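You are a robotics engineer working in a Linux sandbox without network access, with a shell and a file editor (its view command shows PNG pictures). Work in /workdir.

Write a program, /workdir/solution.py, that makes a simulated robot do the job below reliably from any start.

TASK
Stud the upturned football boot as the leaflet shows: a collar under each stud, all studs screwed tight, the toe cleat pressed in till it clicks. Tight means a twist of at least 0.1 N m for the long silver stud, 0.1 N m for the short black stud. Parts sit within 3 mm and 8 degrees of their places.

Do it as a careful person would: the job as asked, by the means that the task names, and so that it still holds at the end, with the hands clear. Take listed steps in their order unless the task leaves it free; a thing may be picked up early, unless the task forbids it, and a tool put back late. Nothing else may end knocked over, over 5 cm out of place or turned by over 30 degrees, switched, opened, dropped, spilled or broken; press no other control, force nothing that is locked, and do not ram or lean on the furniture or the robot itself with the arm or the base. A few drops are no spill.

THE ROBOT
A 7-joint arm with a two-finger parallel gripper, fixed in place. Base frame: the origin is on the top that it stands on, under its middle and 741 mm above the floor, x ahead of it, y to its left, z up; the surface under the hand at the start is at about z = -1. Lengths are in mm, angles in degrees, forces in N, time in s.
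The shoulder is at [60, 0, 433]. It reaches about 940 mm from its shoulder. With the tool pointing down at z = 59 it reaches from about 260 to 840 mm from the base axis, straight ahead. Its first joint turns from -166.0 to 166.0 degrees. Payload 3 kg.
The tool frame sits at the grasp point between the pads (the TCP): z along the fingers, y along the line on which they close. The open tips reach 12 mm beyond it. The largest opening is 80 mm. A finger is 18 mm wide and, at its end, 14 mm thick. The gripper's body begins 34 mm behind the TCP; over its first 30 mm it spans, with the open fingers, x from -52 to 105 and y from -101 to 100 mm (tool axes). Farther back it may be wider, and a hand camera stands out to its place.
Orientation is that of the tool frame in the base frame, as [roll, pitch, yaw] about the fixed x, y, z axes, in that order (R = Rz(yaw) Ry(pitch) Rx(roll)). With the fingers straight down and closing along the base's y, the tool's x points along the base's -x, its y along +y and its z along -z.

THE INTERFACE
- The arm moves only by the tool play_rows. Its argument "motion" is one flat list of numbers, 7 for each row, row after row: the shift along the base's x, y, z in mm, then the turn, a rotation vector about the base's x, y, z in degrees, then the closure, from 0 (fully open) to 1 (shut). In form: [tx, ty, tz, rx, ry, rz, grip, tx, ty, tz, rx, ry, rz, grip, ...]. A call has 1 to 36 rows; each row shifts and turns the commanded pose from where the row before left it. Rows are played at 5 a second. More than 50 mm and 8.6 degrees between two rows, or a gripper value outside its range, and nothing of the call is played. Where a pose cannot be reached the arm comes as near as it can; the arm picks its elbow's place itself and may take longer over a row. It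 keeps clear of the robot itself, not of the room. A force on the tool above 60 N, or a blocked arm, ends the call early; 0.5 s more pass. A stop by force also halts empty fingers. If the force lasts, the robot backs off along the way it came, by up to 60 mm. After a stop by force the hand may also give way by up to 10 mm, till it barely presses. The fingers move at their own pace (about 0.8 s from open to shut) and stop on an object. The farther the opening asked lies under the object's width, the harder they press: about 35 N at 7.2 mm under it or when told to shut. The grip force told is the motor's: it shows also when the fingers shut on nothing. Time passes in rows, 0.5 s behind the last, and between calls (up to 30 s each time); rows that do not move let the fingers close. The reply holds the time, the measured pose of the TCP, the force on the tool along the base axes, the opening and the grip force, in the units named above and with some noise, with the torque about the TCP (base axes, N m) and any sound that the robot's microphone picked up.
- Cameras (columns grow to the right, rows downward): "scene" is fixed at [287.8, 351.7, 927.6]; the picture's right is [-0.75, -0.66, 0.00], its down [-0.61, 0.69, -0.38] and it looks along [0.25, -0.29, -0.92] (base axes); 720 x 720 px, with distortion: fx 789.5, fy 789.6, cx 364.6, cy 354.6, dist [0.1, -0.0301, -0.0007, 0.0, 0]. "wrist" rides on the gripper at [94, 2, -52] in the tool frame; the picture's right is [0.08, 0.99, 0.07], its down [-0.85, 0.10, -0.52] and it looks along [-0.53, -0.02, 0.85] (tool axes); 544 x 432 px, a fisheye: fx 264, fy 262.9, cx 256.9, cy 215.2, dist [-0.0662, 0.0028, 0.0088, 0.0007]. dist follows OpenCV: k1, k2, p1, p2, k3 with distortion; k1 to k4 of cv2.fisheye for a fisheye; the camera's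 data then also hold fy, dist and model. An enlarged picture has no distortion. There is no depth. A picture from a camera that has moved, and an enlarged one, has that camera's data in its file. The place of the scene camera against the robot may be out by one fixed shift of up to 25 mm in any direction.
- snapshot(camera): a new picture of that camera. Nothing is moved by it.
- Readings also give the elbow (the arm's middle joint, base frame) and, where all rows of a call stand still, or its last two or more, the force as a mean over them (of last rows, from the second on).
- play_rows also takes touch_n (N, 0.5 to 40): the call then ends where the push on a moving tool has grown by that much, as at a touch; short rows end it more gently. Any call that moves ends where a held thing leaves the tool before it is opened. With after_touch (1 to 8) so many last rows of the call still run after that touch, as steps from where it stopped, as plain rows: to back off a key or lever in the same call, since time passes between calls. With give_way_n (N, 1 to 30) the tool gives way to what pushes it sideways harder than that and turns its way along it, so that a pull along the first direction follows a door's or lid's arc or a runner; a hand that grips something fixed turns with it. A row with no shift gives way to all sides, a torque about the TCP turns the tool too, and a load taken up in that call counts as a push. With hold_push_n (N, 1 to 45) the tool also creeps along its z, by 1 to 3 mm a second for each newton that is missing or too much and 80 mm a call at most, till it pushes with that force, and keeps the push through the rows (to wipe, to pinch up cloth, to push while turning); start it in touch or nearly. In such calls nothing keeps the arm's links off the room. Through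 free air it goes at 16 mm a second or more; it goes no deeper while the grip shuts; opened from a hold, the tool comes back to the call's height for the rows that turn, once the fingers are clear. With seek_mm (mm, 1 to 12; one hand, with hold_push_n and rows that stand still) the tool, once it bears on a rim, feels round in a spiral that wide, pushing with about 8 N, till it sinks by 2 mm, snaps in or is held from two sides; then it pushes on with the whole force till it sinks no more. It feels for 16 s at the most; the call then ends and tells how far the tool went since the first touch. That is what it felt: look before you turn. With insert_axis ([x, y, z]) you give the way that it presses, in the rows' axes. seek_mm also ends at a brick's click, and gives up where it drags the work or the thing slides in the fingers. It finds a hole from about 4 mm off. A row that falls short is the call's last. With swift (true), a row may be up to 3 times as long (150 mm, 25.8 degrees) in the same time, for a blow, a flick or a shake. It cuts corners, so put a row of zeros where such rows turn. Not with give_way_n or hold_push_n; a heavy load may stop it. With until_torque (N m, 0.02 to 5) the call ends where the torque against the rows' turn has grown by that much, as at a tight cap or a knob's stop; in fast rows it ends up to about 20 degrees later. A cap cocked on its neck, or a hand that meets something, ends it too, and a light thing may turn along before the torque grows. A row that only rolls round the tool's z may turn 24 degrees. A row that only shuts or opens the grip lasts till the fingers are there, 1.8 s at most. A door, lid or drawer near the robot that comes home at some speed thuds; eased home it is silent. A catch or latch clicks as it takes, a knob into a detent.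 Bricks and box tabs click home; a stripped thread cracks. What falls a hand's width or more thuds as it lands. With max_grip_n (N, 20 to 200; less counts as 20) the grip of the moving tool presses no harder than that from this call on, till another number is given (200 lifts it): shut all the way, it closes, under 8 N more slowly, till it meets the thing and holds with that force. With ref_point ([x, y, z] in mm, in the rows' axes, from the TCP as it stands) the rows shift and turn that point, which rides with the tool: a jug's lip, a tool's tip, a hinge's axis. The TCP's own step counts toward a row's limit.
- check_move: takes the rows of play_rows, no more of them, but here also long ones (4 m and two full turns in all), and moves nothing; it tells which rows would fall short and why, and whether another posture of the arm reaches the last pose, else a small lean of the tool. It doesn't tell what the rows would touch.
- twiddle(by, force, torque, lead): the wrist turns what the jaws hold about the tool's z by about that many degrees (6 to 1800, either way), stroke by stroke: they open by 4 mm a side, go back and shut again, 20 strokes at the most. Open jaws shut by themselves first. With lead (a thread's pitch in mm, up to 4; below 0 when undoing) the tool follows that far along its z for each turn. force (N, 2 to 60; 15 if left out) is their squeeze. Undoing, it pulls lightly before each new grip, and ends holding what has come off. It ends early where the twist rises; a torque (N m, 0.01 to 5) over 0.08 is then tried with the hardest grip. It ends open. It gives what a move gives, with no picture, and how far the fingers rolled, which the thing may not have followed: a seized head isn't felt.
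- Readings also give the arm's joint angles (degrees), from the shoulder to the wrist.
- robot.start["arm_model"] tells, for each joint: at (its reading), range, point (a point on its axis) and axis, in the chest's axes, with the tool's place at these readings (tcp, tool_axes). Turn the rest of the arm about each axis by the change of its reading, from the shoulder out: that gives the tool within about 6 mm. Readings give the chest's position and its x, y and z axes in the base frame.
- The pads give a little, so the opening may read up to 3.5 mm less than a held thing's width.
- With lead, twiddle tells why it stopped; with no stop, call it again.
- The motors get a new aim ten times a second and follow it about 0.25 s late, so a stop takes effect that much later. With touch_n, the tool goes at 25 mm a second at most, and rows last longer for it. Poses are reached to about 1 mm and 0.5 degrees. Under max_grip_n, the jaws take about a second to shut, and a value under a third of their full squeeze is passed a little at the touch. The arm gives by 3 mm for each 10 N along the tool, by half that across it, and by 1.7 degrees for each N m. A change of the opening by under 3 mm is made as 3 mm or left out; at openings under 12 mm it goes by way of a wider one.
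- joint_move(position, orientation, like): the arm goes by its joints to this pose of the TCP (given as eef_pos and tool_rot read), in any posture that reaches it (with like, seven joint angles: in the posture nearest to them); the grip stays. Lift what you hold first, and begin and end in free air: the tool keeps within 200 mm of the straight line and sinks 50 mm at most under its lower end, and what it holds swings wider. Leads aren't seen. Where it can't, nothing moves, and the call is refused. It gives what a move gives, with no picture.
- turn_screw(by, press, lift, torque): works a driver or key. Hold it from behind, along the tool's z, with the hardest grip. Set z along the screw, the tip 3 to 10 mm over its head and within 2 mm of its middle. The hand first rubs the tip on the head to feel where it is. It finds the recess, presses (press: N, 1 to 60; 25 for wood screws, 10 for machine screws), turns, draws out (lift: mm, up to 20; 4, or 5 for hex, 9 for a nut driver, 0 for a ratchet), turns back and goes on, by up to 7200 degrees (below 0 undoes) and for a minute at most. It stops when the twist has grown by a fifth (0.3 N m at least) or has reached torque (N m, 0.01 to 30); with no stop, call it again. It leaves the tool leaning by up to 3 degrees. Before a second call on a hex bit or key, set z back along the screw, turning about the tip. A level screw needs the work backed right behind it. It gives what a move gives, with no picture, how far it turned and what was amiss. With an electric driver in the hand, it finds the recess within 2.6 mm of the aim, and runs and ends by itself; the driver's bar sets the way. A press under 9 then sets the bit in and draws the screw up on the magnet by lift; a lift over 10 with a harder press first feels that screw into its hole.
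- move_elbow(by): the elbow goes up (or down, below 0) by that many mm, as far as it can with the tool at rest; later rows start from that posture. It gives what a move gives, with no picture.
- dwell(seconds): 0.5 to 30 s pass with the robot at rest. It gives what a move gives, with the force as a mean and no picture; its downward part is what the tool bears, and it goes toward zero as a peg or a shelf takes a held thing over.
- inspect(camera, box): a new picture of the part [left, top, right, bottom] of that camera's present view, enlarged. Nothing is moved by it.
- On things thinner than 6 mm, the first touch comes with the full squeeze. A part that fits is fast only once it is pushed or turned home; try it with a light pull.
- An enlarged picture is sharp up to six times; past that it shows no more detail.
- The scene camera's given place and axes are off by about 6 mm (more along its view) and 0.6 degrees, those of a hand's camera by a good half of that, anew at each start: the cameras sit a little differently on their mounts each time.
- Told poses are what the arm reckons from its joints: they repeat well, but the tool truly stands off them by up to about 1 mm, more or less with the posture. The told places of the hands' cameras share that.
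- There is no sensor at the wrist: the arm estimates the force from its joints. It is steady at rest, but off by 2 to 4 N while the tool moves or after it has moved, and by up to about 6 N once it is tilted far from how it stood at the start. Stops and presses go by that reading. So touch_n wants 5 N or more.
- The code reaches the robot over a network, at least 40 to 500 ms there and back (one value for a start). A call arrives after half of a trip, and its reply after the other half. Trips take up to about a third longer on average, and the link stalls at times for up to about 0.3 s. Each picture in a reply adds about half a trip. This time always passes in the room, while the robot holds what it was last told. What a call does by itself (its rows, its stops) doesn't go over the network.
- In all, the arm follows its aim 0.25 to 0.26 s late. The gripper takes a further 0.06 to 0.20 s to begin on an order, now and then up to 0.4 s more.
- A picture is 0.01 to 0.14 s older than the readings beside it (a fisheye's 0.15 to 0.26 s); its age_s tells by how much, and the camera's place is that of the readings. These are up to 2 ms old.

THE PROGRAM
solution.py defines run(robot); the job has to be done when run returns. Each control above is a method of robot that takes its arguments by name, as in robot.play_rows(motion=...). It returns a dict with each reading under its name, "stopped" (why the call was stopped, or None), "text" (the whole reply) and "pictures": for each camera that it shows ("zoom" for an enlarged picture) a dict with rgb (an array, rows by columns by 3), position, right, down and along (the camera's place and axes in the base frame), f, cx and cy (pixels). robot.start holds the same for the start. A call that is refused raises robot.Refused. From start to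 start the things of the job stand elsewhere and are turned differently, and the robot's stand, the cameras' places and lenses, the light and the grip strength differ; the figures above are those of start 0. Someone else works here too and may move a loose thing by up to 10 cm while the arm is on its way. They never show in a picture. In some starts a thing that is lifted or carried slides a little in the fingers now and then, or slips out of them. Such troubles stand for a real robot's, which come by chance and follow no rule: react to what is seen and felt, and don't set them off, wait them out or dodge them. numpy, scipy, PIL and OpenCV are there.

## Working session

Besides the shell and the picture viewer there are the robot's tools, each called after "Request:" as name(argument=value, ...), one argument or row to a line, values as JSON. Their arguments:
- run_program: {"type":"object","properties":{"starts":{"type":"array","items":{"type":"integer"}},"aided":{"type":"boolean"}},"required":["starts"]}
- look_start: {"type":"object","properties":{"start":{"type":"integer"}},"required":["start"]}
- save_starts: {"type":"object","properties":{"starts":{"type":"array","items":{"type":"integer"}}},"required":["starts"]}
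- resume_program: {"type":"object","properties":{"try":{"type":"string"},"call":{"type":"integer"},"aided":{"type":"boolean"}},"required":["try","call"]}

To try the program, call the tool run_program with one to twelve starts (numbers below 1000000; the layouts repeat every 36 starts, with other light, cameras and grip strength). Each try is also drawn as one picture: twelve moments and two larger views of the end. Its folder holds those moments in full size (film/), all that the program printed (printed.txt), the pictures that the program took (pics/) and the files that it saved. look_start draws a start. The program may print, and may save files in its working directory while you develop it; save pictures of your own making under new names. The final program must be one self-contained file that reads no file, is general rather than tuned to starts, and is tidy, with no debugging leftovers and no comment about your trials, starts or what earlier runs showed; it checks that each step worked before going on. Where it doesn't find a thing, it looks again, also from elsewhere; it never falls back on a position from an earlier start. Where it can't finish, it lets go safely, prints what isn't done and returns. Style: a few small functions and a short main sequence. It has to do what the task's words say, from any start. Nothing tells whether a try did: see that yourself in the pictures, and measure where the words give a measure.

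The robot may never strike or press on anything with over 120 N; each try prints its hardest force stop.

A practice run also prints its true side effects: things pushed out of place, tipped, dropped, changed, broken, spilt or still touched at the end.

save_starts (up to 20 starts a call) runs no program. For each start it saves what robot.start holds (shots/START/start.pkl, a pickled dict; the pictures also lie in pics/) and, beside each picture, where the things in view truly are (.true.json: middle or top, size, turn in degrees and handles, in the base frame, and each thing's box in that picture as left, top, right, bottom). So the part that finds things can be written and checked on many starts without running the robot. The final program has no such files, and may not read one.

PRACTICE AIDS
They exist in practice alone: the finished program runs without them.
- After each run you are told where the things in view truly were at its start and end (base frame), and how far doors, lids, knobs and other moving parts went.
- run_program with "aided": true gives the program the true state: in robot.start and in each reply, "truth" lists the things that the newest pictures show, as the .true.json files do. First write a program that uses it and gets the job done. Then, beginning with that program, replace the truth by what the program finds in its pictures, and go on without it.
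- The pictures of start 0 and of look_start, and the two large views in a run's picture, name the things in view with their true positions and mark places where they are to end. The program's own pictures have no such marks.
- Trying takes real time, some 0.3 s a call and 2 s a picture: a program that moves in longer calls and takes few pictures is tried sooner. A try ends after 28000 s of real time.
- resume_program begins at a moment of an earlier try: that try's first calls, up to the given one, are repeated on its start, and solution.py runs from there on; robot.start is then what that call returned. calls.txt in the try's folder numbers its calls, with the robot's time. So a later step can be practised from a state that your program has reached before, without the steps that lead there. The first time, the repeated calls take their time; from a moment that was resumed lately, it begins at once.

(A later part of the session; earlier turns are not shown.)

Request:
run_program(
  starts=[217,224,225,226,227,228,229,230,231,232,233,234],
)

```text
start 217: the program ran to its end; ended at 2108 s after 647 calls; force stops 0; side effects: none; picture: runs/043_start217/film.png
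truly, at the start (base frame, mm): blue stud collar middle [292.0, 339.0, 15.0], turned -162.0 degrees; blue stud collar middle [317.0, 222.0, 15.0], turned 19.0 degrees; orange stud collar middle [359.0, 323.0, 15.0], turned 56.0 degrees; orange stud collar middle [288.0, 288.0, 15.0], turned -8.0 degrees; orange stud collar middle [207.0, 221.0, 2.0], turned -148.0 degrees; long silver stud middle [792.0, 292.0, 30.0], turned 121.0 degrees; long silver stud middle [787.0, 341.0, 30.0], turned 4.0 degrees; short black stud middle [744.0, 287.0, 28.0], turned 118.0 degrees; short black stud middle [749.0, 239.0, 28.0], turned 179.0 degrees; short black stud middle [738.0, 335.0, 28.0], turned -139.0 degrees; short black stud middle [798.0, 244.0, 28.0], turned -95.0 degrees; white toe cleat middle [337.0, 153.0, 26.0], turned -174.0 degrees; football boot stand middle [546.0, 266.0, 73.0], turned 6.0 degrees; studding board middle [549.0, 266.0, 11.0], turned 6.0 degrees
truly, at the end (base frame, mm): blue stud collar middle [453.0, 250.0, 133.0], turned -164.0 degrees; blue stud collar middle [457.0, 207.0, 133.0], turned 26.0 degrees; orange stud collar middle [627.0, 275.0, 133.0], turned 56.0 degrees; orange stud collar middle [574.0, 272.0, 133.0], turned 0.0 degrees; orange stud collar middle [580.0, 213.0, 133.0], turned -148.0 degrees; orange stud collar middle [633.0, 215.0, 133.0], turned -143.0 degrees; long silver stud middle [457.0, 207.0, 142.0], turned 92.0 degrees; long silver stud middle [453.0, 249.0, 142.0], turned -29.0 degrees; short black stud middle [627.0, 274.0, 140.0], turned 77.0 degrees; short black stud middle [574.0, 271.0, 140.0], turned 146.0 degrees; short black stud middle [633.0, 215.0, 140.0], turned -171.0 degrees; short black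 stud middle [580.0, 212.0, 140.0], turned -116.0 degrees; white toe cleat middle [668.0, 246.0, 130.0], turned -174.0 degrees; football boot stand middle [550.0, 238.0, 73.0], turned 6.0 degrees; studding board middle [549.0, 266.0, 11.0], turned 6.0 degrees; studding leaflet middle [539.0, 529.0, 130.0], turned 7.0 degrees

start 224: the program ran to its end; ended at 2075 s after 596 calls; force stops 0; side effects: none; picture: runs/043_start224/film.png
truly, at the start (base frame, mm): blue stud collar middle [728.0, 121.0, 14.0], turned 25.0 degrees; blue stud collar middle [757.0, 145.0, 14.0], turned -81.0 degrees; orange stud collar middle [697.0, 143.0, 14.0], turned 35.0 degrees; orange stud collar middle [693.0, 195.0, 14.0], turned 69.0 degrees; orange stud collar middle [722.0, 280.0, 2.0], turned -31.0 degrees; orange stud collar middle [613.0, 233.0, 14.0], turned 61.0 degrees; long silver stud middle [359.0, -131.0, 28.0], turned -155.0 degrees; long silver stud middle [328.0, -99.0, 28.0], turned -168.0 degrees; short black stud middle [361.0, -67.0, 26.0], turned 92.0 degrees; short black stud middle [392.0, -100.0, 26.0], turned -148.0 degrees; short black stud middle [297.0, -66.0, 26.0], turned -179.0 degrees; short black stud middle [330.0, -35.0, 26.0], turned 163.0 degrees; white toe cleat middle [580.0, 259.0, 24.0], turned 44.0 degrees; football boot stand middle [490.0, 58.0, 67.0], turned -136.0 degrees; studding board middle [490.0, 58.0, 11.0], turned -136.0 degrees
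truly, at the end (base frame, mm): blue stud collar middle [567.0, 104.0, 123.0], turned 29.0 degrees; blue stud collar middle [540.0, 132.0, 123.0], turned -96.0 degrees; orange stud collar middle [490.0, 21.0, 123.0], turned 36.0 degrees; orange stud collar middle [453.0, 60.0, 123.0], turned -42.0 degrees; orange stud collar middle [416.0, 29.0, 123.0], turned -32.0 degrees; orange stud collar middle [453.0, -10.0, 123.0], turned 60.0 degrees; long silver stud middle [567.0, 104.0, 131.0], turned -154.0 degrees; long silver stud middle [540.0, 132.0, 131.0], turned -158.0 degrees; short black stud middle [415.0, 29.0, 129.0], turned 102.0 degrees; short black stud middle [490.0, 21.0, 129.0], turned -139.0 degrees; short black stud middle [453.0, -11.0, 129.0], turned -168.0 degrees; short black stud middle [453.0, 60.0, 129.0], turned 162.0 degrees; white toe cleat middle [407.0, -13.0, 120.0], turned 44.0 degrees; football boot stand middle [489.0, 58.0, 67.0], turned -137.0 degrees; studding board middle [491.0, 57.0, 11.0], turned -136.0 degrees; studding leaflet middle [623.0, -193.0, 131.0], turned -134.0 degrees

start 225: the program ran to its end; ended at 1728 s after 629 calls; force stops 0; side effects: none; picture: runs/043_start225/film.png
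truly, at the start (base frame, mm): blue stud collar middle [285.0, 357.0, 8.0], turned -160.0 degrees; blue stud collar middle [417.0, 420.0, -4.0], turned -87.0 degrees; orange stud collar middle [320.0, 384.0, 8.0], turned 124.0 degrees; orange stud collar middle [308.0, 292.0, 8.0], turned -69.0 degrees; orange stud collar middle [122.0, 244.0, -4.0], turned 44.0 degrees; orange stud collar middle [590.0, 359.0, 8.0], turned 135.0 degrees; long silver stud middle [740.0, 262.0, 21.0], turned -48.0 degrees; long silver stud middle [696.0, 220.0, 21.0], turned -1.0 degrees; short black stud middle [697.0, 263.0, 19.0], turned -1.0 degrees; short black stud middle [698.0, 307.0, 19.0], turned 48.0 degrees; short black stud middle [739.0, 219.0, 19.0], turned -69.0 degrees; short black stud middle [741.0, 306.0, 19.0], turned 15.0 degrees; white toe cleat middle [324.0, 191.0, 18.0], turned -1.0 degrees; football boot stand middle [523.0, 267.0, 59.0], turned -1.0 degrees
truly, at the end (base frame, mm): blue stud collar middle [441.0, 288.0, 113.0], turned -151.0 degrees; blue stud collar middle [440.0, 250.0, 113.0], turned -86.0 degrees; orange stud collar middle [549.0, 241.0, 113.0], turned 117.0 degrees; orange stud collar middle [550.0, 294.0, 113.0], turned -62.0 degrees; orange stud collar middle [596.0, 238.0, 113.0], turned -98.0 degrees; orange stud collar middle [597.0, 290.0, 113.0], turned 84.0 degrees; long silver stud middle [440.0, 250.0, 121.0], turned -81.0 degrees; long silver stud middle [441.0, 288.0, 121.0], turned -67.0 degrees; short black stud middle [550.0, 294.0, 119.0], turned -42.0 degrees; short black stud middle [549.0, 241.0, 119.0], turned -22.0 degrees; short black stud middle [597.0, 290.0, 119.0], turned -80.0 degrees; short black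 stud middle [596.0, 237.0, 119.0], turned -22.0 degrees; white toe cleat middle [630.0, 260.0, 110.0], turned -2.0 degrees; football boot stand middle [525.0, 267.0, 59.0], turned -1.0 degrees; studding board middle [524.0, 267.0, 5.0], turned -1.0 degrees; studding leaflet middle [513.0, 545.0, 125.0], turned -2.0 degrees

start 226: the program ran to its end; ended at 1769 s after 583 calls; force stops 0; side effects: none; picture: runs/043_start226/film.png
truly, at the start (base frame, mm): blue stud collar middle [701.0, 249.0, 10.0], turned -109.0 degrees; blue stud collar middle [569.0, 73.0, 10.0], turned -80.0 degrees; orange stud collar middle [614.0, 272.0, 10.0], turned -122.0 degrees; orange stud collar middle [675.0, 270.0, 10.0], turned -148.0 degrees; orange stud collar middle [633.0, 362.0, 10.0], turned -38.0 degrees; orange stud collar middle [657.0, 144.0, 10.0], turned 127.0 degrees; long silver stud middle [333.0, -26.0, 24.0], turned 25.0 degrees; long silver stud middle [332.0, 37.0, 24.0], turned -62.0 degrees; short black stud middle [364.0, 6.0, 22.0], turned -86.0 degrees; short black stud middle [396.0, -26.0, 22.0], turned -60.0 degrees; short black stud middle [301.0, 5.0, 22.0], turned -87.0 degrees; short black stud middle [365.0, -58.0, 22.0], turned 103.0 degrees; white toe cleat middle [574.0, 339.0, 21.0], turned -137.0 degrees; studding leaflet middle [715.0, -13.0, 127.0], turned -135.0 degrees; football boot stand middle [490.0, 135.0, 64.0], turned -134.0 degrees; orange buffing cloth middle [280.0, -260.0, 10.0], its own corners [[258.0, -210.0, -5.0], [176.0, -204.0, 6.0], [375.0, -307.0, -4.0], [393.0, -228.0, -5.0]], 30% lying open
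truly, at the end (base frame, mm): blue stud collar middle [546.0, 199.0, 119.0], turned -104.0 degrees; blue stud collar middle [519.0, 228.0, 119.0], turned -82.0 degrees; orange stud collar middle [472.0, 115.0, 119.0], turned -128.0 degrees; orange stud collar middle [434.0, 152.0, 119.0], turned -144.0 degrees; orange stud collar middle [397.0, 120.0, 119.0], turned -40.0 degrees; orange stud collar middle [436.0, 82.0, 119.0], turned 128.0 degrees; long silver stud middle [519.0, 228.0, 128.0], turned 17.0 degrees; long silver stud middle [546.0, 200.0, 128.0], turned -30.0 degrees; short black stud middle [436.0, 82.0, 126.0], turned -73.0 degrees; short black stud middle [434.0, 153.0, 126.0], turned -72.0 degrees; short black stud middle [472.0, 114.0, 126.0], turned -43.0 degrees; short black stud middle [397.0, 120.0, 126.0], turned 30.0 degrees; white toe cleat middle [389.0, 78.0, 117.0], turned -136.0 degrees; football boot stand middle [470.0, 152.0, 64.0], turned -135.0 degrees; studding board middle [490.0, 135.0, 7.0], turned -134.0 degrees; studding leaflet middle [715.0, -13.0, 127.0], turned -135.0 degrees

start 227: the program ran to its end; ended at 1964 s after 557 calls; force stops 0; side effects: none; picture: runs/043_start227/film.png
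truly, at the start (base frame, mm): blue stud collar middle [620.0, 430.0, 8.0], turned -37.0 degrees; blue stud collar middle [617.0, 361.0, 8.0], turned 90.0 degrees; orange stud collar middle [547.0, 402.0, 8.0], turned -21.0 degrees; orange stud collar middle [673.0, 432.0, -3.0], turned -44.0 degrees; orange stud collar middle [691.0, 525.0, -3.0], turned 156.0 degrees; orange stud collar middle [657.0, 264.0, -3.0], turned -47.0 degrees; long silver stud middle [376.0, 78.0, 22.0], turned 92.0 degrees; long silver stud middle [343.0, 105.0, 22.0], turned 72.0 degrees; short black stud middle [310.0, 133.0, 20.0], turned 7.0 degrees; short black stud middle [316.0, 72.0, 20.0], turned 81.0 degrees; short black stud middle [282.0, 100.0, 20.0], turned 103.0 degrees; short black stud middle [349.0, 44.0, 20.0], turned -54.0 degrees; white toe cleat middle [522.0, 441.0, 19.0], turned 50.0 degrees; football boot stand middle [456.0, 239.0, 60.0], turned -130.0 degrees; studding leaflet middle [632.0, 16.0, 126.0], turned -130.0 degrees; studding board middle [456.0, 239.0, 5.0], turned -130.0 degrees
truly, at the end (base frame, mm): blue stud collar middle [497.0, 314.0, 113.0], turned -16.0 degrees; blue stud collar middle [526.0, 290.0, 113.0], turned 84.0 degrees; orange stud collar middle [462.0, 201.0, 113.0], turned -21.0 degrees; orange stud collar middle [422.0, 235.0, 114.0], turned -36.0 degrees; orange stud collar middle [389.0, 200.0, 113.0], turned 113.0 degrees; orange stud collar middle [430.0, 167.0, 113.0], turned -48.0 degrees; long silver stud middle [497.0, 314.0, 121.0], turned -71.0 degrees; long silver stud middle [526.0, 290.0, 121.0], turned -63.0 degrees; short black stud middle [389.0, 200.0, 119.0], turned -169.0 degrees; short black stud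 middle [422.0, 235.0, 119.0], turned -81.0 degrees; short black stud middle [462.0, 201.0, 119.0], turned -61.0 degrees; short black stud middle [430.0, 166.0, 119.0], turned 161.0 degrees; white toe cleat middle [386.0, 159.0, 111.0], turned 49.0 degrees; football boot stand middle [457.0, 237.0, 60.0], turned -130.0 degrees; studding board middle [456.0, 238.0, 5.0], turned -130.0 degrees; studding leaflet middle [632.0, 16.0, 126.0], turned -130.0 degrees

start 228: the program ran to its end; ended at 2322 s after 723 calls; force stops 0; side effects: none; picture: runs/043_start228/film.png
truly, at the start (base frame, mm): blue stud collar middle [644.0, -220.0, 12.0], turned 2.0 degrees; blue stud collar middle [763.0, -110.0, 12.0], turned 151.0 degrees; orange stud collar middle [719.0, -90.0, 12.0], turned -158.0 degrees; orange stud collar middle [572.0, -229.0, 12.0], turned -10.0 degrees; orange stud collar middle [795.0, -69.0, 0.0], turned 67.0 degrees; orange stud collar middle [732.0, -213.0, 12.0], turned 11.0 degrees; long silver stud middle [269.0, -168.0, 26.0], turned -61.0 degrees; long silver stud middle [310.0, -76.0, 26.0], turned -171.0 degrees; short black stud middle [312.0, -121.0, 24.0], turned 159.0 degrees; short black stud middle [314.0, -166.0, 24.0], turned -145.0 degrees; short black stud middle [265.0, -78.0, 24.0], turned 66.0 degrees; short black stud middle [267.0, -123.0, 24.0], turned 18.0 degrees; white toe cleat middle [697.0, -20.0, 23.0], turned 6.0 degrees; football boot stand middle [494.0, -113.0, 66.0], turned -178.0 degrees; studding board middle [494.0, -113.0, 9.0], turned -178.0 degrees
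truly, at the end (base frame, mm): blue stud collar middle [574.0, -119.0, 122.0], turned 49.0 degrees; blue stud collar middle [566.0, -80.0, 122.0], turned 149.0 degrees; orange stud collar middle [463.0, -148.0, 122.0], turned -152.0 degrees; orange stud collar middle [453.0, -94.0, 122.0], turned -2.0 degrees; orange stud collar middle [404.0, -99.0, 122.0], turned 81.0 degrees; orange stud collar middle [414.0, -154.0, 122.0], turned 14.0 degrees; long silver stud middle [574.0, -118.0, 130.0], turned 37.0 degrees; long silver stud middle [566.0, -80.0, 130.0], turned -69.0 degrees; short black stud middle [463.0, -148.0, 128.0], turned -90.0 degrees; short black stud middle [453.0, -93.0, 128.0], turned -29.0 degrees; short black stud middle [404.0, -100.0, 128.0], turned 171.0 degrees; short black stud middle [414.0, -154.0, 128.0], turned 128.0 degrees; white toe cleat middle [373.0, -130.0, 119.0], turned 10.0 degrees; football boot stand middle [483.0, -115.0, 66.0], turned -170.0 degrees; studding board middle [491.0, -125.0, 9.0], turned -175.0 degrees; studding leaflet middle [512.0, -383.0, 129.0], turned -175.0 degrees

start 229: the program ran to its end; ended at 2051 s after 630 calls; force stops 0; side effects: none; picture: runs/043_start229/film.png
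truly, at the start (base frame, mm): blue stud collar middle [775.0, 249.0, -4.0], turned 133.0 degrees; blue stud collar middle [619.0, 224.0, 8.0], turned 167.0 degrees; orange stud collar middle [656.0, 53.0, -4.0], turned 22.0 degrees; orange stud collar middle [735.0, 191.0, 8.0], turned -147.0 degrees; orange stud collar middle [645.0, 278.0, 8.0], turned -160.0 degrees; orange stud collar middle [692.0, 190.0, 8.0], turned 180.0 degrees; long silver stud middle [380.0, -63.0, 21.0], turned -128.0 degrees; long silver stud middle [413.0, -35.0, 21.0], turned 60.0 degrees; short black stud middle [384.0, -2.0, 19.0], turned 116.0 degrees; short black stud middle [352.0, -31.0, 19.0], turned -106.0 degrees; short black stud middle [323.0, 1.0, 19.0], turned -90.0 degrees; short black stud middle [355.0, 30.0, 19.0], turned 74.0 degrees; white toe cleat middle [610.0, 304.0, 18.0], turned 40.0 degrees; football boot stand middle [515.0, 113.0, 59.0], turned -139.0 degrees; studding leaflet middle [706.0, -84.0, 125.0], turned -137.0 degrees; studding board middle [515.0, 113.0, 5.0], turned -139.0 degrees
truly, at the end (base frame, mm): blue stud collar middle [572.0, 175.0, 113.0], turned 135.0 degrees; blue stud collar middle [545.0, 204.0, 113.0], turned 124.0 degrees; orange stud collar middle [424.0, 105.0, 113.0], turned 22.0 degrees; orange stud collar middle [461.0, 135.0, 113.0], turned -145.0 degrees; orange stud collar middle [460.0, 66.0, 113.0], turned -167.0 degrees; orange stud collar middle [497.0, 96.0, 113.0], turned 179.0 degrees; long silver stud middle [571.0, 176.0, 121.0], turned -44.0 degrees; long silver stud middle [546.0, 203.0, 121.0], turned 96.0 degrees; short black stud middle [460.0, 66.0, 119.0], turned 171.0 degrees; short black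 stud middle [496.0, 96.0, 119.0], turned -51.0 degrees; short black stud middle [424.0, 105.0, 119.0], turned -31.0 degrees; short black stud middle [461.0, 135.0, 119.0], turned 128.0 degrees; white toe cleat middle [415.0, 65.0, 110.0], turned 42.0 degrees; football boot stand middle [496.0, 132.0, 59.0], turned -138.0 degrees; studding board middle [515.0, 112.0, 5.0], turned -139.0 degrees; studding leaflet middle [706.0, -84.0, 125.0], turned -137.0 degrees

start 230: the program ran to its end; ended at 2407 s after 656 calls; force stops 0; side effects: none; picture: runs/043_start230/film.png
truly, at the start (base frame, mm): blue stud collar middle [268.0, 291.0, 9.0], turned -141.0 degrees; blue stud collar middle [362.0, 465.0, -3.0], turned -30.0 degrees; orange stud collar middle [229.0, 428.0, 9.0], turned -80.0 degrees; orange stud collar middle [227.0, 340.0, 9.0], turned 114.0 degrees; orange stud collar middle [175.0, 279.0, -3.0], turned 16.0 degrees; orange stud collar middle [410.0, 461.0, -3.0], turned 16.0 degrees; long silver stud middle [640.0, 372.0, 22.0], turned -9.0 degrees; long silver stud middle [642.0, 286.0, 22.0], turned 134.0 degrees; short black stud middle [641.0, 329.0, 20.0], turned 131.0 degrees; short black stud middle [685.0, 287.0, 20.0], turned 60.0 degrees; short black stud middle [684.0, 330.0, 20.0], turned -103.0 degrees; short black stud middle [683.0, 374.0, 20.0], turned 1.0 degrees; white toe cleat middle [272.0, 240.0, 19.0], turned -179.0 degrees; football boot stand middle [467.0, 325.0, 60.0], turned 1.0 degrees; studding board middle [467.0, 325.0, 6.0], turned 1.0 degrees
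truly, at the end (base frame, mm): blue stud collar middle [393.0, 331.0, 114.0], turned -139.0 degrees; blue stud collar middle [395.0, 294.0, 114.0], turned 4.0 degrees; orange stud collar middle [505.0, 296.0, 114.0], turned -79.0 degrees; orange stud collar middle [500.0, 348.0, 114.0], turned 161.0 degrees; orange stud collar middle [547.0, 349.0, 114.0], turned -33.0 degrees; orange stud collar middle [551.0, 296.0, 114.0], turned 26.0 degrees; long silver stud middle [392.0, 331.0, 122.0], turned -32.0 degrees; long silver stud middle [395.0, 294.0, 122.0], turned 149.0 degrees; short black stud middle [547.0, 349.0, 120.0], turned 120.0 degrees; short black stud middle [500.0, 348.0, 120.0], turned 96.0 degrees; short black stud middle [551.0, 296.0, 120.0], turned -55.0 degrees; short black stud middle [504.0, 295.0, 120.0], turned 37.0 degrees; white toe cleat middle [583.0, 322.0, 111.0], turned -176.0 degrees; football boot stand middle [478.0, 319.0, 60.0], turned 4.0 degrees; studding board middle [467.0, 324.0, 6.0], turned 1.0 degrees; studding leaflet middle [460.0, 594.0, 126.0], turned 1.0 degrees

start 231: the program ran to its end; ended at 2131 s after 672 calls; force stops 0; side effects: none; picture: runs/043_start231/film.png
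truly, at the start (base frame, mm): blue stud collar middle [782.0, 139.0, 9.0], turned 86.0 degrees; blue stud collar middle [711.0, 219.0, 9.0], turned -14.0 degrees; orange stud collar middle [771.0, 188.0, 9.0], turned 99.0 degrees; orange stud collar middle [666.0, 49.0, 9.0], turned 54.0 degrees; orange stud collar middle [784.0, 321.0, -3.0], turned 161.0 degrees; orange stud collar middle [726.0, 99.0, 9.0], turned -81.0 degrees; long silver stud middle [376.0, -74.0, 23.0], turned 165.0 degrees; long silver stud middle [380.0, -11.0, 23.0], turned -130.0 degrees; short black stud middle [410.0, -44.0, 21.0], turned -20.0 degrees; short black stud middle [440.0, -78.0, 21.0], turned -138.0 degrees; short black stud middle [346.0, -41.0, 21.0], turned 38.0 degrees; short black stud middle [407.0, -108.0, 21.0], turned 6.0 degrees; white toe cleat middle [641.0, 277.0, 19.0], turned 42.0 degrees; football boot stand middle [544.0, 77.0, 62.0], turned -138.0 degrees; studding board middle [544.0, 77.0, 6.0], turned -138.0 degrees; studding leaflet middle [709.0, -128.0, 126.0], turned -140.0 degrees
truly, at the end (base frame, mm): blue stud collar middle [578.0, 169.0, 118.0], turned 85.0 degrees; blue stud collar middle [604.0, 140.0, 118.0], turned 68.0 degrees; orange stud collar middle [488.0, 26.0, 118.0], turned 99.0 degrees; orange stud collar middle [451.0, 67.0, 118.0], turned 51.0 degrees; orange stud collar middle [489.0, 98.0, 118.0], turned 123.0 degrees; orange stud collar middle [526.0, 57.0, 118.0], turned -71.0 degrees; long silver stud middle [577.0, 169.0, 126.0], turned 154.0 degrees; long silver stud middle [604.0, 140.0, 126.0], turned -133.0 degrees; short black stud middle [450.0, 67.0, 124.0], turned -31.0 degrees; short black stud middle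 [487.0, 26.0, 124.0], turned -138.0 degrees; short black stud middle [488.0, 98.0, 124.0], turned 30.0 degrees; short black stud middle [525.0, 57.0, 124.0], turned 2.0 degrees; white toe cleat middle [441.0, 25.0, 116.0], turned 42.0 degrees; football boot stand middle [525.0, 95.0, 62.0], turned -138.0 degrees; studding board middle [544.0, 77.0, 6.0], turned -138.0 degrees; studding leaflet middle [709.0, -128.0, 126.0], turned -140.0 degrees

start 232: the program ran to its end; ended at 1973 s after 584 calls; force stops 0; side effects: none; picture: runs/043_start232/film.png
truly, at the start (base frame, mm): blue stud collar middle [291.0, 398.0, -1.0], turned -152.0 degrees; blue stud collar middle [330.0, 216.0, 10.0], turned 15.0 degrees; orange stud collar middle [322.0, 323.0, 10.0], turned 82.0 degrees; orange stud collar middle [336.0, 284.0, 10.0], turned -47.0 degrees; orange stud collar middle [506.0, 328.0, 10.0], turned -160.0 degrees; orange stud collar middle [580.0, 321.0, 10.0], turned -16.0 degrees; long silver stud middle [722.0, 257.0, 23.0], turned 148.0 degrees; long silver stud middle [718.0, 214.0, 23.0], turned 120.0 degrees; short black stud middle [713.0, 172.0, 21.0], turned 107.0 degrees; short black stud middle [760.0, 210.0, 21.0], turned -26.0 degrees; short black stud middle [756.0, 167.0, 21.0], turned -6.0 degrees; short black stud middle [765.0, 253.0, 21.0], turned 155.0 degrees; white toe cleat middle [343.0, 172.0, 20.0], turned 174.0 degrees; blue work t-shirt middle [78.0, 401.0, 38.0], its own corners (two of the hem, then the upper outer ends) [[76.0, 306.0, -2.0], [60.0, 413.0, -4.0], [198.0, 308.0, 7.0], [11.0, 338.0, -4.0]], the middle of its top edge [120.0, 507.0, -1.0], 12% lying open
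truly, at the end (base frame, mm): blue stud collar middle [478.0, 190.0, 114.0], turned -162.0 degrees; blue stud collar middle [481.0, 227.0, 114.0], turned 9.0 degrees; orange stud collar middle [590.0, 226.0, 114.0], turned 78.0 degrees; orange stud collar middle [636.0, 219.0, 114.0], turned -43.0 degrees; orange stud collar middle [585.0, 174.0, 114.0], turned -160.0 degrees; orange stud collar middle [632.0, 167.0, 114.0], turned 32.0 degrees; long silver stud middle [478.0, 189.0, 122.0], turned -158.0 degrees; long silver stud middle [481.0, 227.0, 122.0], turned 171.0 degrees; short black stud middle [590.0, 225.0, 120.0], turned 158.0 degrees; short black stud middle [585.0, 173.0, 120.0], turned 6.0 degrees; short black stud middle [636.0, 219.0, 120.0], turned 68.0 degrees; short black stud middle [632.0, 167.0, 120.0], turned -173.0 degrees; white toe cleat middle [667.0, 187.0, 112.0], turned 176.0 degrees; football boot stand middle [563.0, 201.0, 61.0], turned -5.0 degrees; studding board middle [546.0, 231.0, 7.0], turned -6.0 degrees; studding leaflet middle [628.0, 506.0, 127.0], turned -5.0 degrees

start 233: the program ran to its end; ended at 1895 s after 602 calls; force stops 0; side effects: none; picture: runs/043_start233/film.png
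truly, at the start (base frame, mm): blue stud collar middle [393.0, -334.0, 7.0], turned 122.0 degrees; blue stud collar middle [638.0, -372.0, -5.0], turned 122.0 degrees; orange stud collar middle [657.0, -293.0, 7.0], turned -6.0 degrees; orange stud collar middle [698.0, -278.0, 7.0], turned 16.0 degrees; orange stud collar middle [775.0, -229.0, -5.0], turned -96.0 degrees; orange stud collar middle [593.0, -181.0, 7.0], turned 155.0 degrees; long silver stud middle [228.0, -213.0, 22.0], turned 134.0 degrees; long silver stud middle [182.0, -165.0, 22.0], turned 132.0 degrees; short black stud middle [181.0, -213.0, 20.0], turned -47.0 degrees; short black stud middle [227.0, -261.0, 20.0], turned 85.0 degrees; short black stud middle [229.0, -166.0, 20.0], turned -168.0 degrees; short black stud middle [180.0, -260.0, 20.0], turned 134.0 degrees; white toe cleat middle [635.0, -134.0, 19.0], turned -1.0 degrees; studding leaflet middle [361.0, -484.0, 124.0], turned -178.0 degrees; football boot stand middle [418.0, -217.0, 64.0], turned 179.0 degrees; studding board middle [418.0, -217.0, 4.0], turned 179.0 degrees
truly, at the end (base frame, mm): blue stud collar middle [506.0, -168.0, 122.0], turned 126.0 degrees; blue stud collar middle [507.0, -209.0, 122.0], turned 116.0 degrees; orange stud collar middle [337.0, -219.0, 122.0], turned 3.0 degrees; orange stud collar middle [336.0, -163.0, 122.0], turned 19.0 degrees; orange stud collar middle [387.0, -164.0, 122.0], turned -94.0 degrees; orange stud collar middle [389.0, -221.0, 122.0], turned 126.0 degrees; long silver stud middle [507.0, -210.0, 131.0], turned 11.0 degrees; long silver stud middle [506.0, -169.0, 131.0], turned 68.0 degrees; short black stud middle [387.0, -164.0, 129.0], turned -113.0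 degrees; short black stud middle [337.0, -220.0, 129.0], turned -3.0 degrees; short black stud middle [336.0, -162.0, 129.0], turned -83.0 degrees; short black stud middle [388.0, -222.0, 129.0], turned 47.0 degrees; white toe cleat middle [299.0, -189.0, 120.0], turned -179.0 degrees; football boot stand middle [414.0, -191.0, 64.0], turned -179.0 degrees; studding board middle [418.0, -217.0, 4.0], turned 179.0 degrees; studding leaflet middle [361.0, -484.0, 124.0], turned -178.0 degrees

start 234: the program ran to its end; ended at 1807 s after 577 calls; force stops 0; side effects: none; picture: runs/043_start234/film.png
truly, at the start (base frame, mm): blue stud collar middle [761.0, -349.0, 10.0], turned 67.0 degrees; blue stud collar middle [532.0, -400.0, 10.0], turned 165.0 degrees; orange stud collar middle [645.0, -428.0, 10.0], turned 89.0 degrees; orange stud collar middle [740.0, -417.0, 10.0], turned -126.0 degrees; orange stud collar middle [810.0, -277.0, -2.0], turned 142.0 degrees; orange stud collar middle [650.0, -379.0, 10.0], turned 8.0 degrees; long silver stud middle [252.0, -316.0, 25.0], turned -79.0 degrees; long silver stud middle [299.0, -314.0, 25.0], turned -159.0 degrees; short black stud middle [297.0, -267.0, 23.0], turned 117.0 degrees; short black stud middle [301.0, -362.0, 23.0], turned -173.0 degrees; short black stud middle [250.0, -269.0, 23.0], turned 145.0 degrees; short black stud middle [253.0, -363.0, 23.0], turned -178.0 degrees; white toe cleat middle [702.0, -212.0, 21.0], turned -3.0 degrees; football boot stand middle [489.0, -307.0, 67.0], turned -178.0 degrees; studding leaflet middle [535.0, -575.0, 126.0], turned -177.0 degrees; studding board middle [489.0, -307.0, 7.0], turned -178.0 degrees
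truly, at the end (base frame, mm): blue stud collar middle [579.0, -306.0, 125.0], turned 87.0 degrees; blue stud collar middle [576.0, -265.0, 125.0], turned 168.0 degrees; orange stud collar middle [457.0, -268.0, 125.0], turned 99.0 degrees; orange stud collar middle [405.0, -269.0, 125.0], turned -120.0 degrees; orange stud collar middle [411.0, -326.0, 125.0], turned 102.0 degrees; orange stud collar middle [462.0, -325.0, 125.0], turned 12.0 degrees; long silver stud middle [580.0, -306.0, 134.0], turned -57.0 degrees; long silver stud middle [576.0, -265.0, 134.0], turned -176.0 degrees; short black stud middle [405.0, -269.0, 132.0], turned 91.0 degrees; short black stud middle [410.0, -326.0, 132.0], turned 166.0 degrees; short black stud middle [457.0, -267.0, 132.0], turned 155.0 degrees; short black stud middle [462.0, -325.0, 132.0], turned -177.0 degrees; white toe cleat middle [370.0, -297.0, 123.0], turned 5.0 degrees; football boot stand middle [486.0, -293.0, 67.0], turned -175.0 degrees; studding board middle [489.0, -308.0, 7.0], turned -178.0 degrees; studding leaflet middle [535.0, -575.0, 126.0], turned -177.0 degrees
```

```bash
cd /workdir; cmp solution.py runs/043_start234/solution.py && echo same; cp solution.py dev/final_043.py; wc -c runs/043_*/printed.txt | tail -1; grep -n -E "open\(|pickle|imwrite|truth|note\(|print\(" solution.py; python3 - <<'E'
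import cv2,glob,numpy as np
ims=[]
for d in sorted(glob.glob('runs/043_*')):
    im=cv2.imread(d+'/film.png')[600:,720:1200].copy(); cv2.putText(im,d[-3:],(3,390),0,0.8,(0,255,0),2); ims.append(im)
cv2.imwrite('view/ends043.png',np.vstack([np.hstack(ims[i:i+4]) for i in range(0,12,4)]))
E
```

```text
same
0 total
1523:        print(f"Not fitted: {', '.join(f'{count} x {kind}' for kind, count in left.items())} ({trouble}).")
```

View /workdir/view/ends043.png

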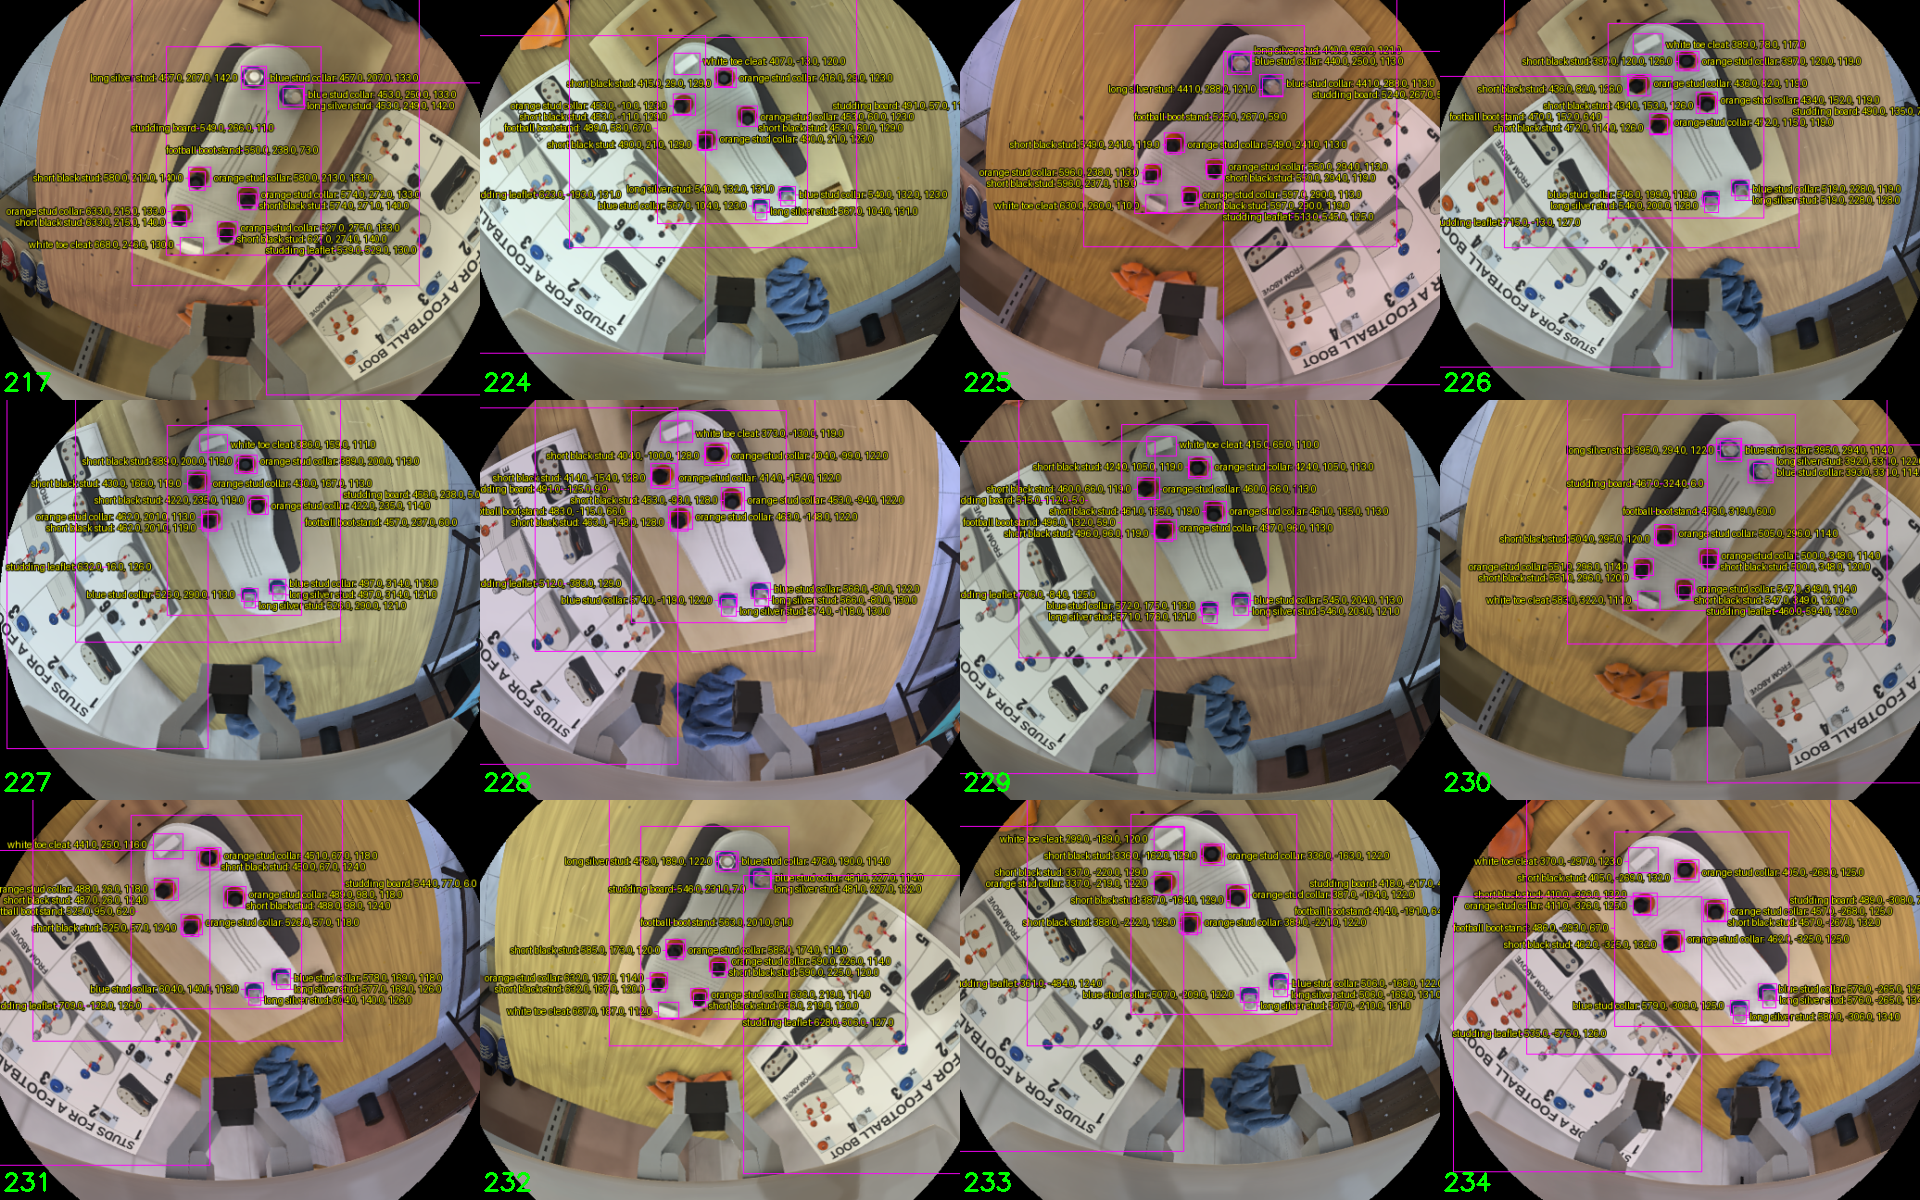

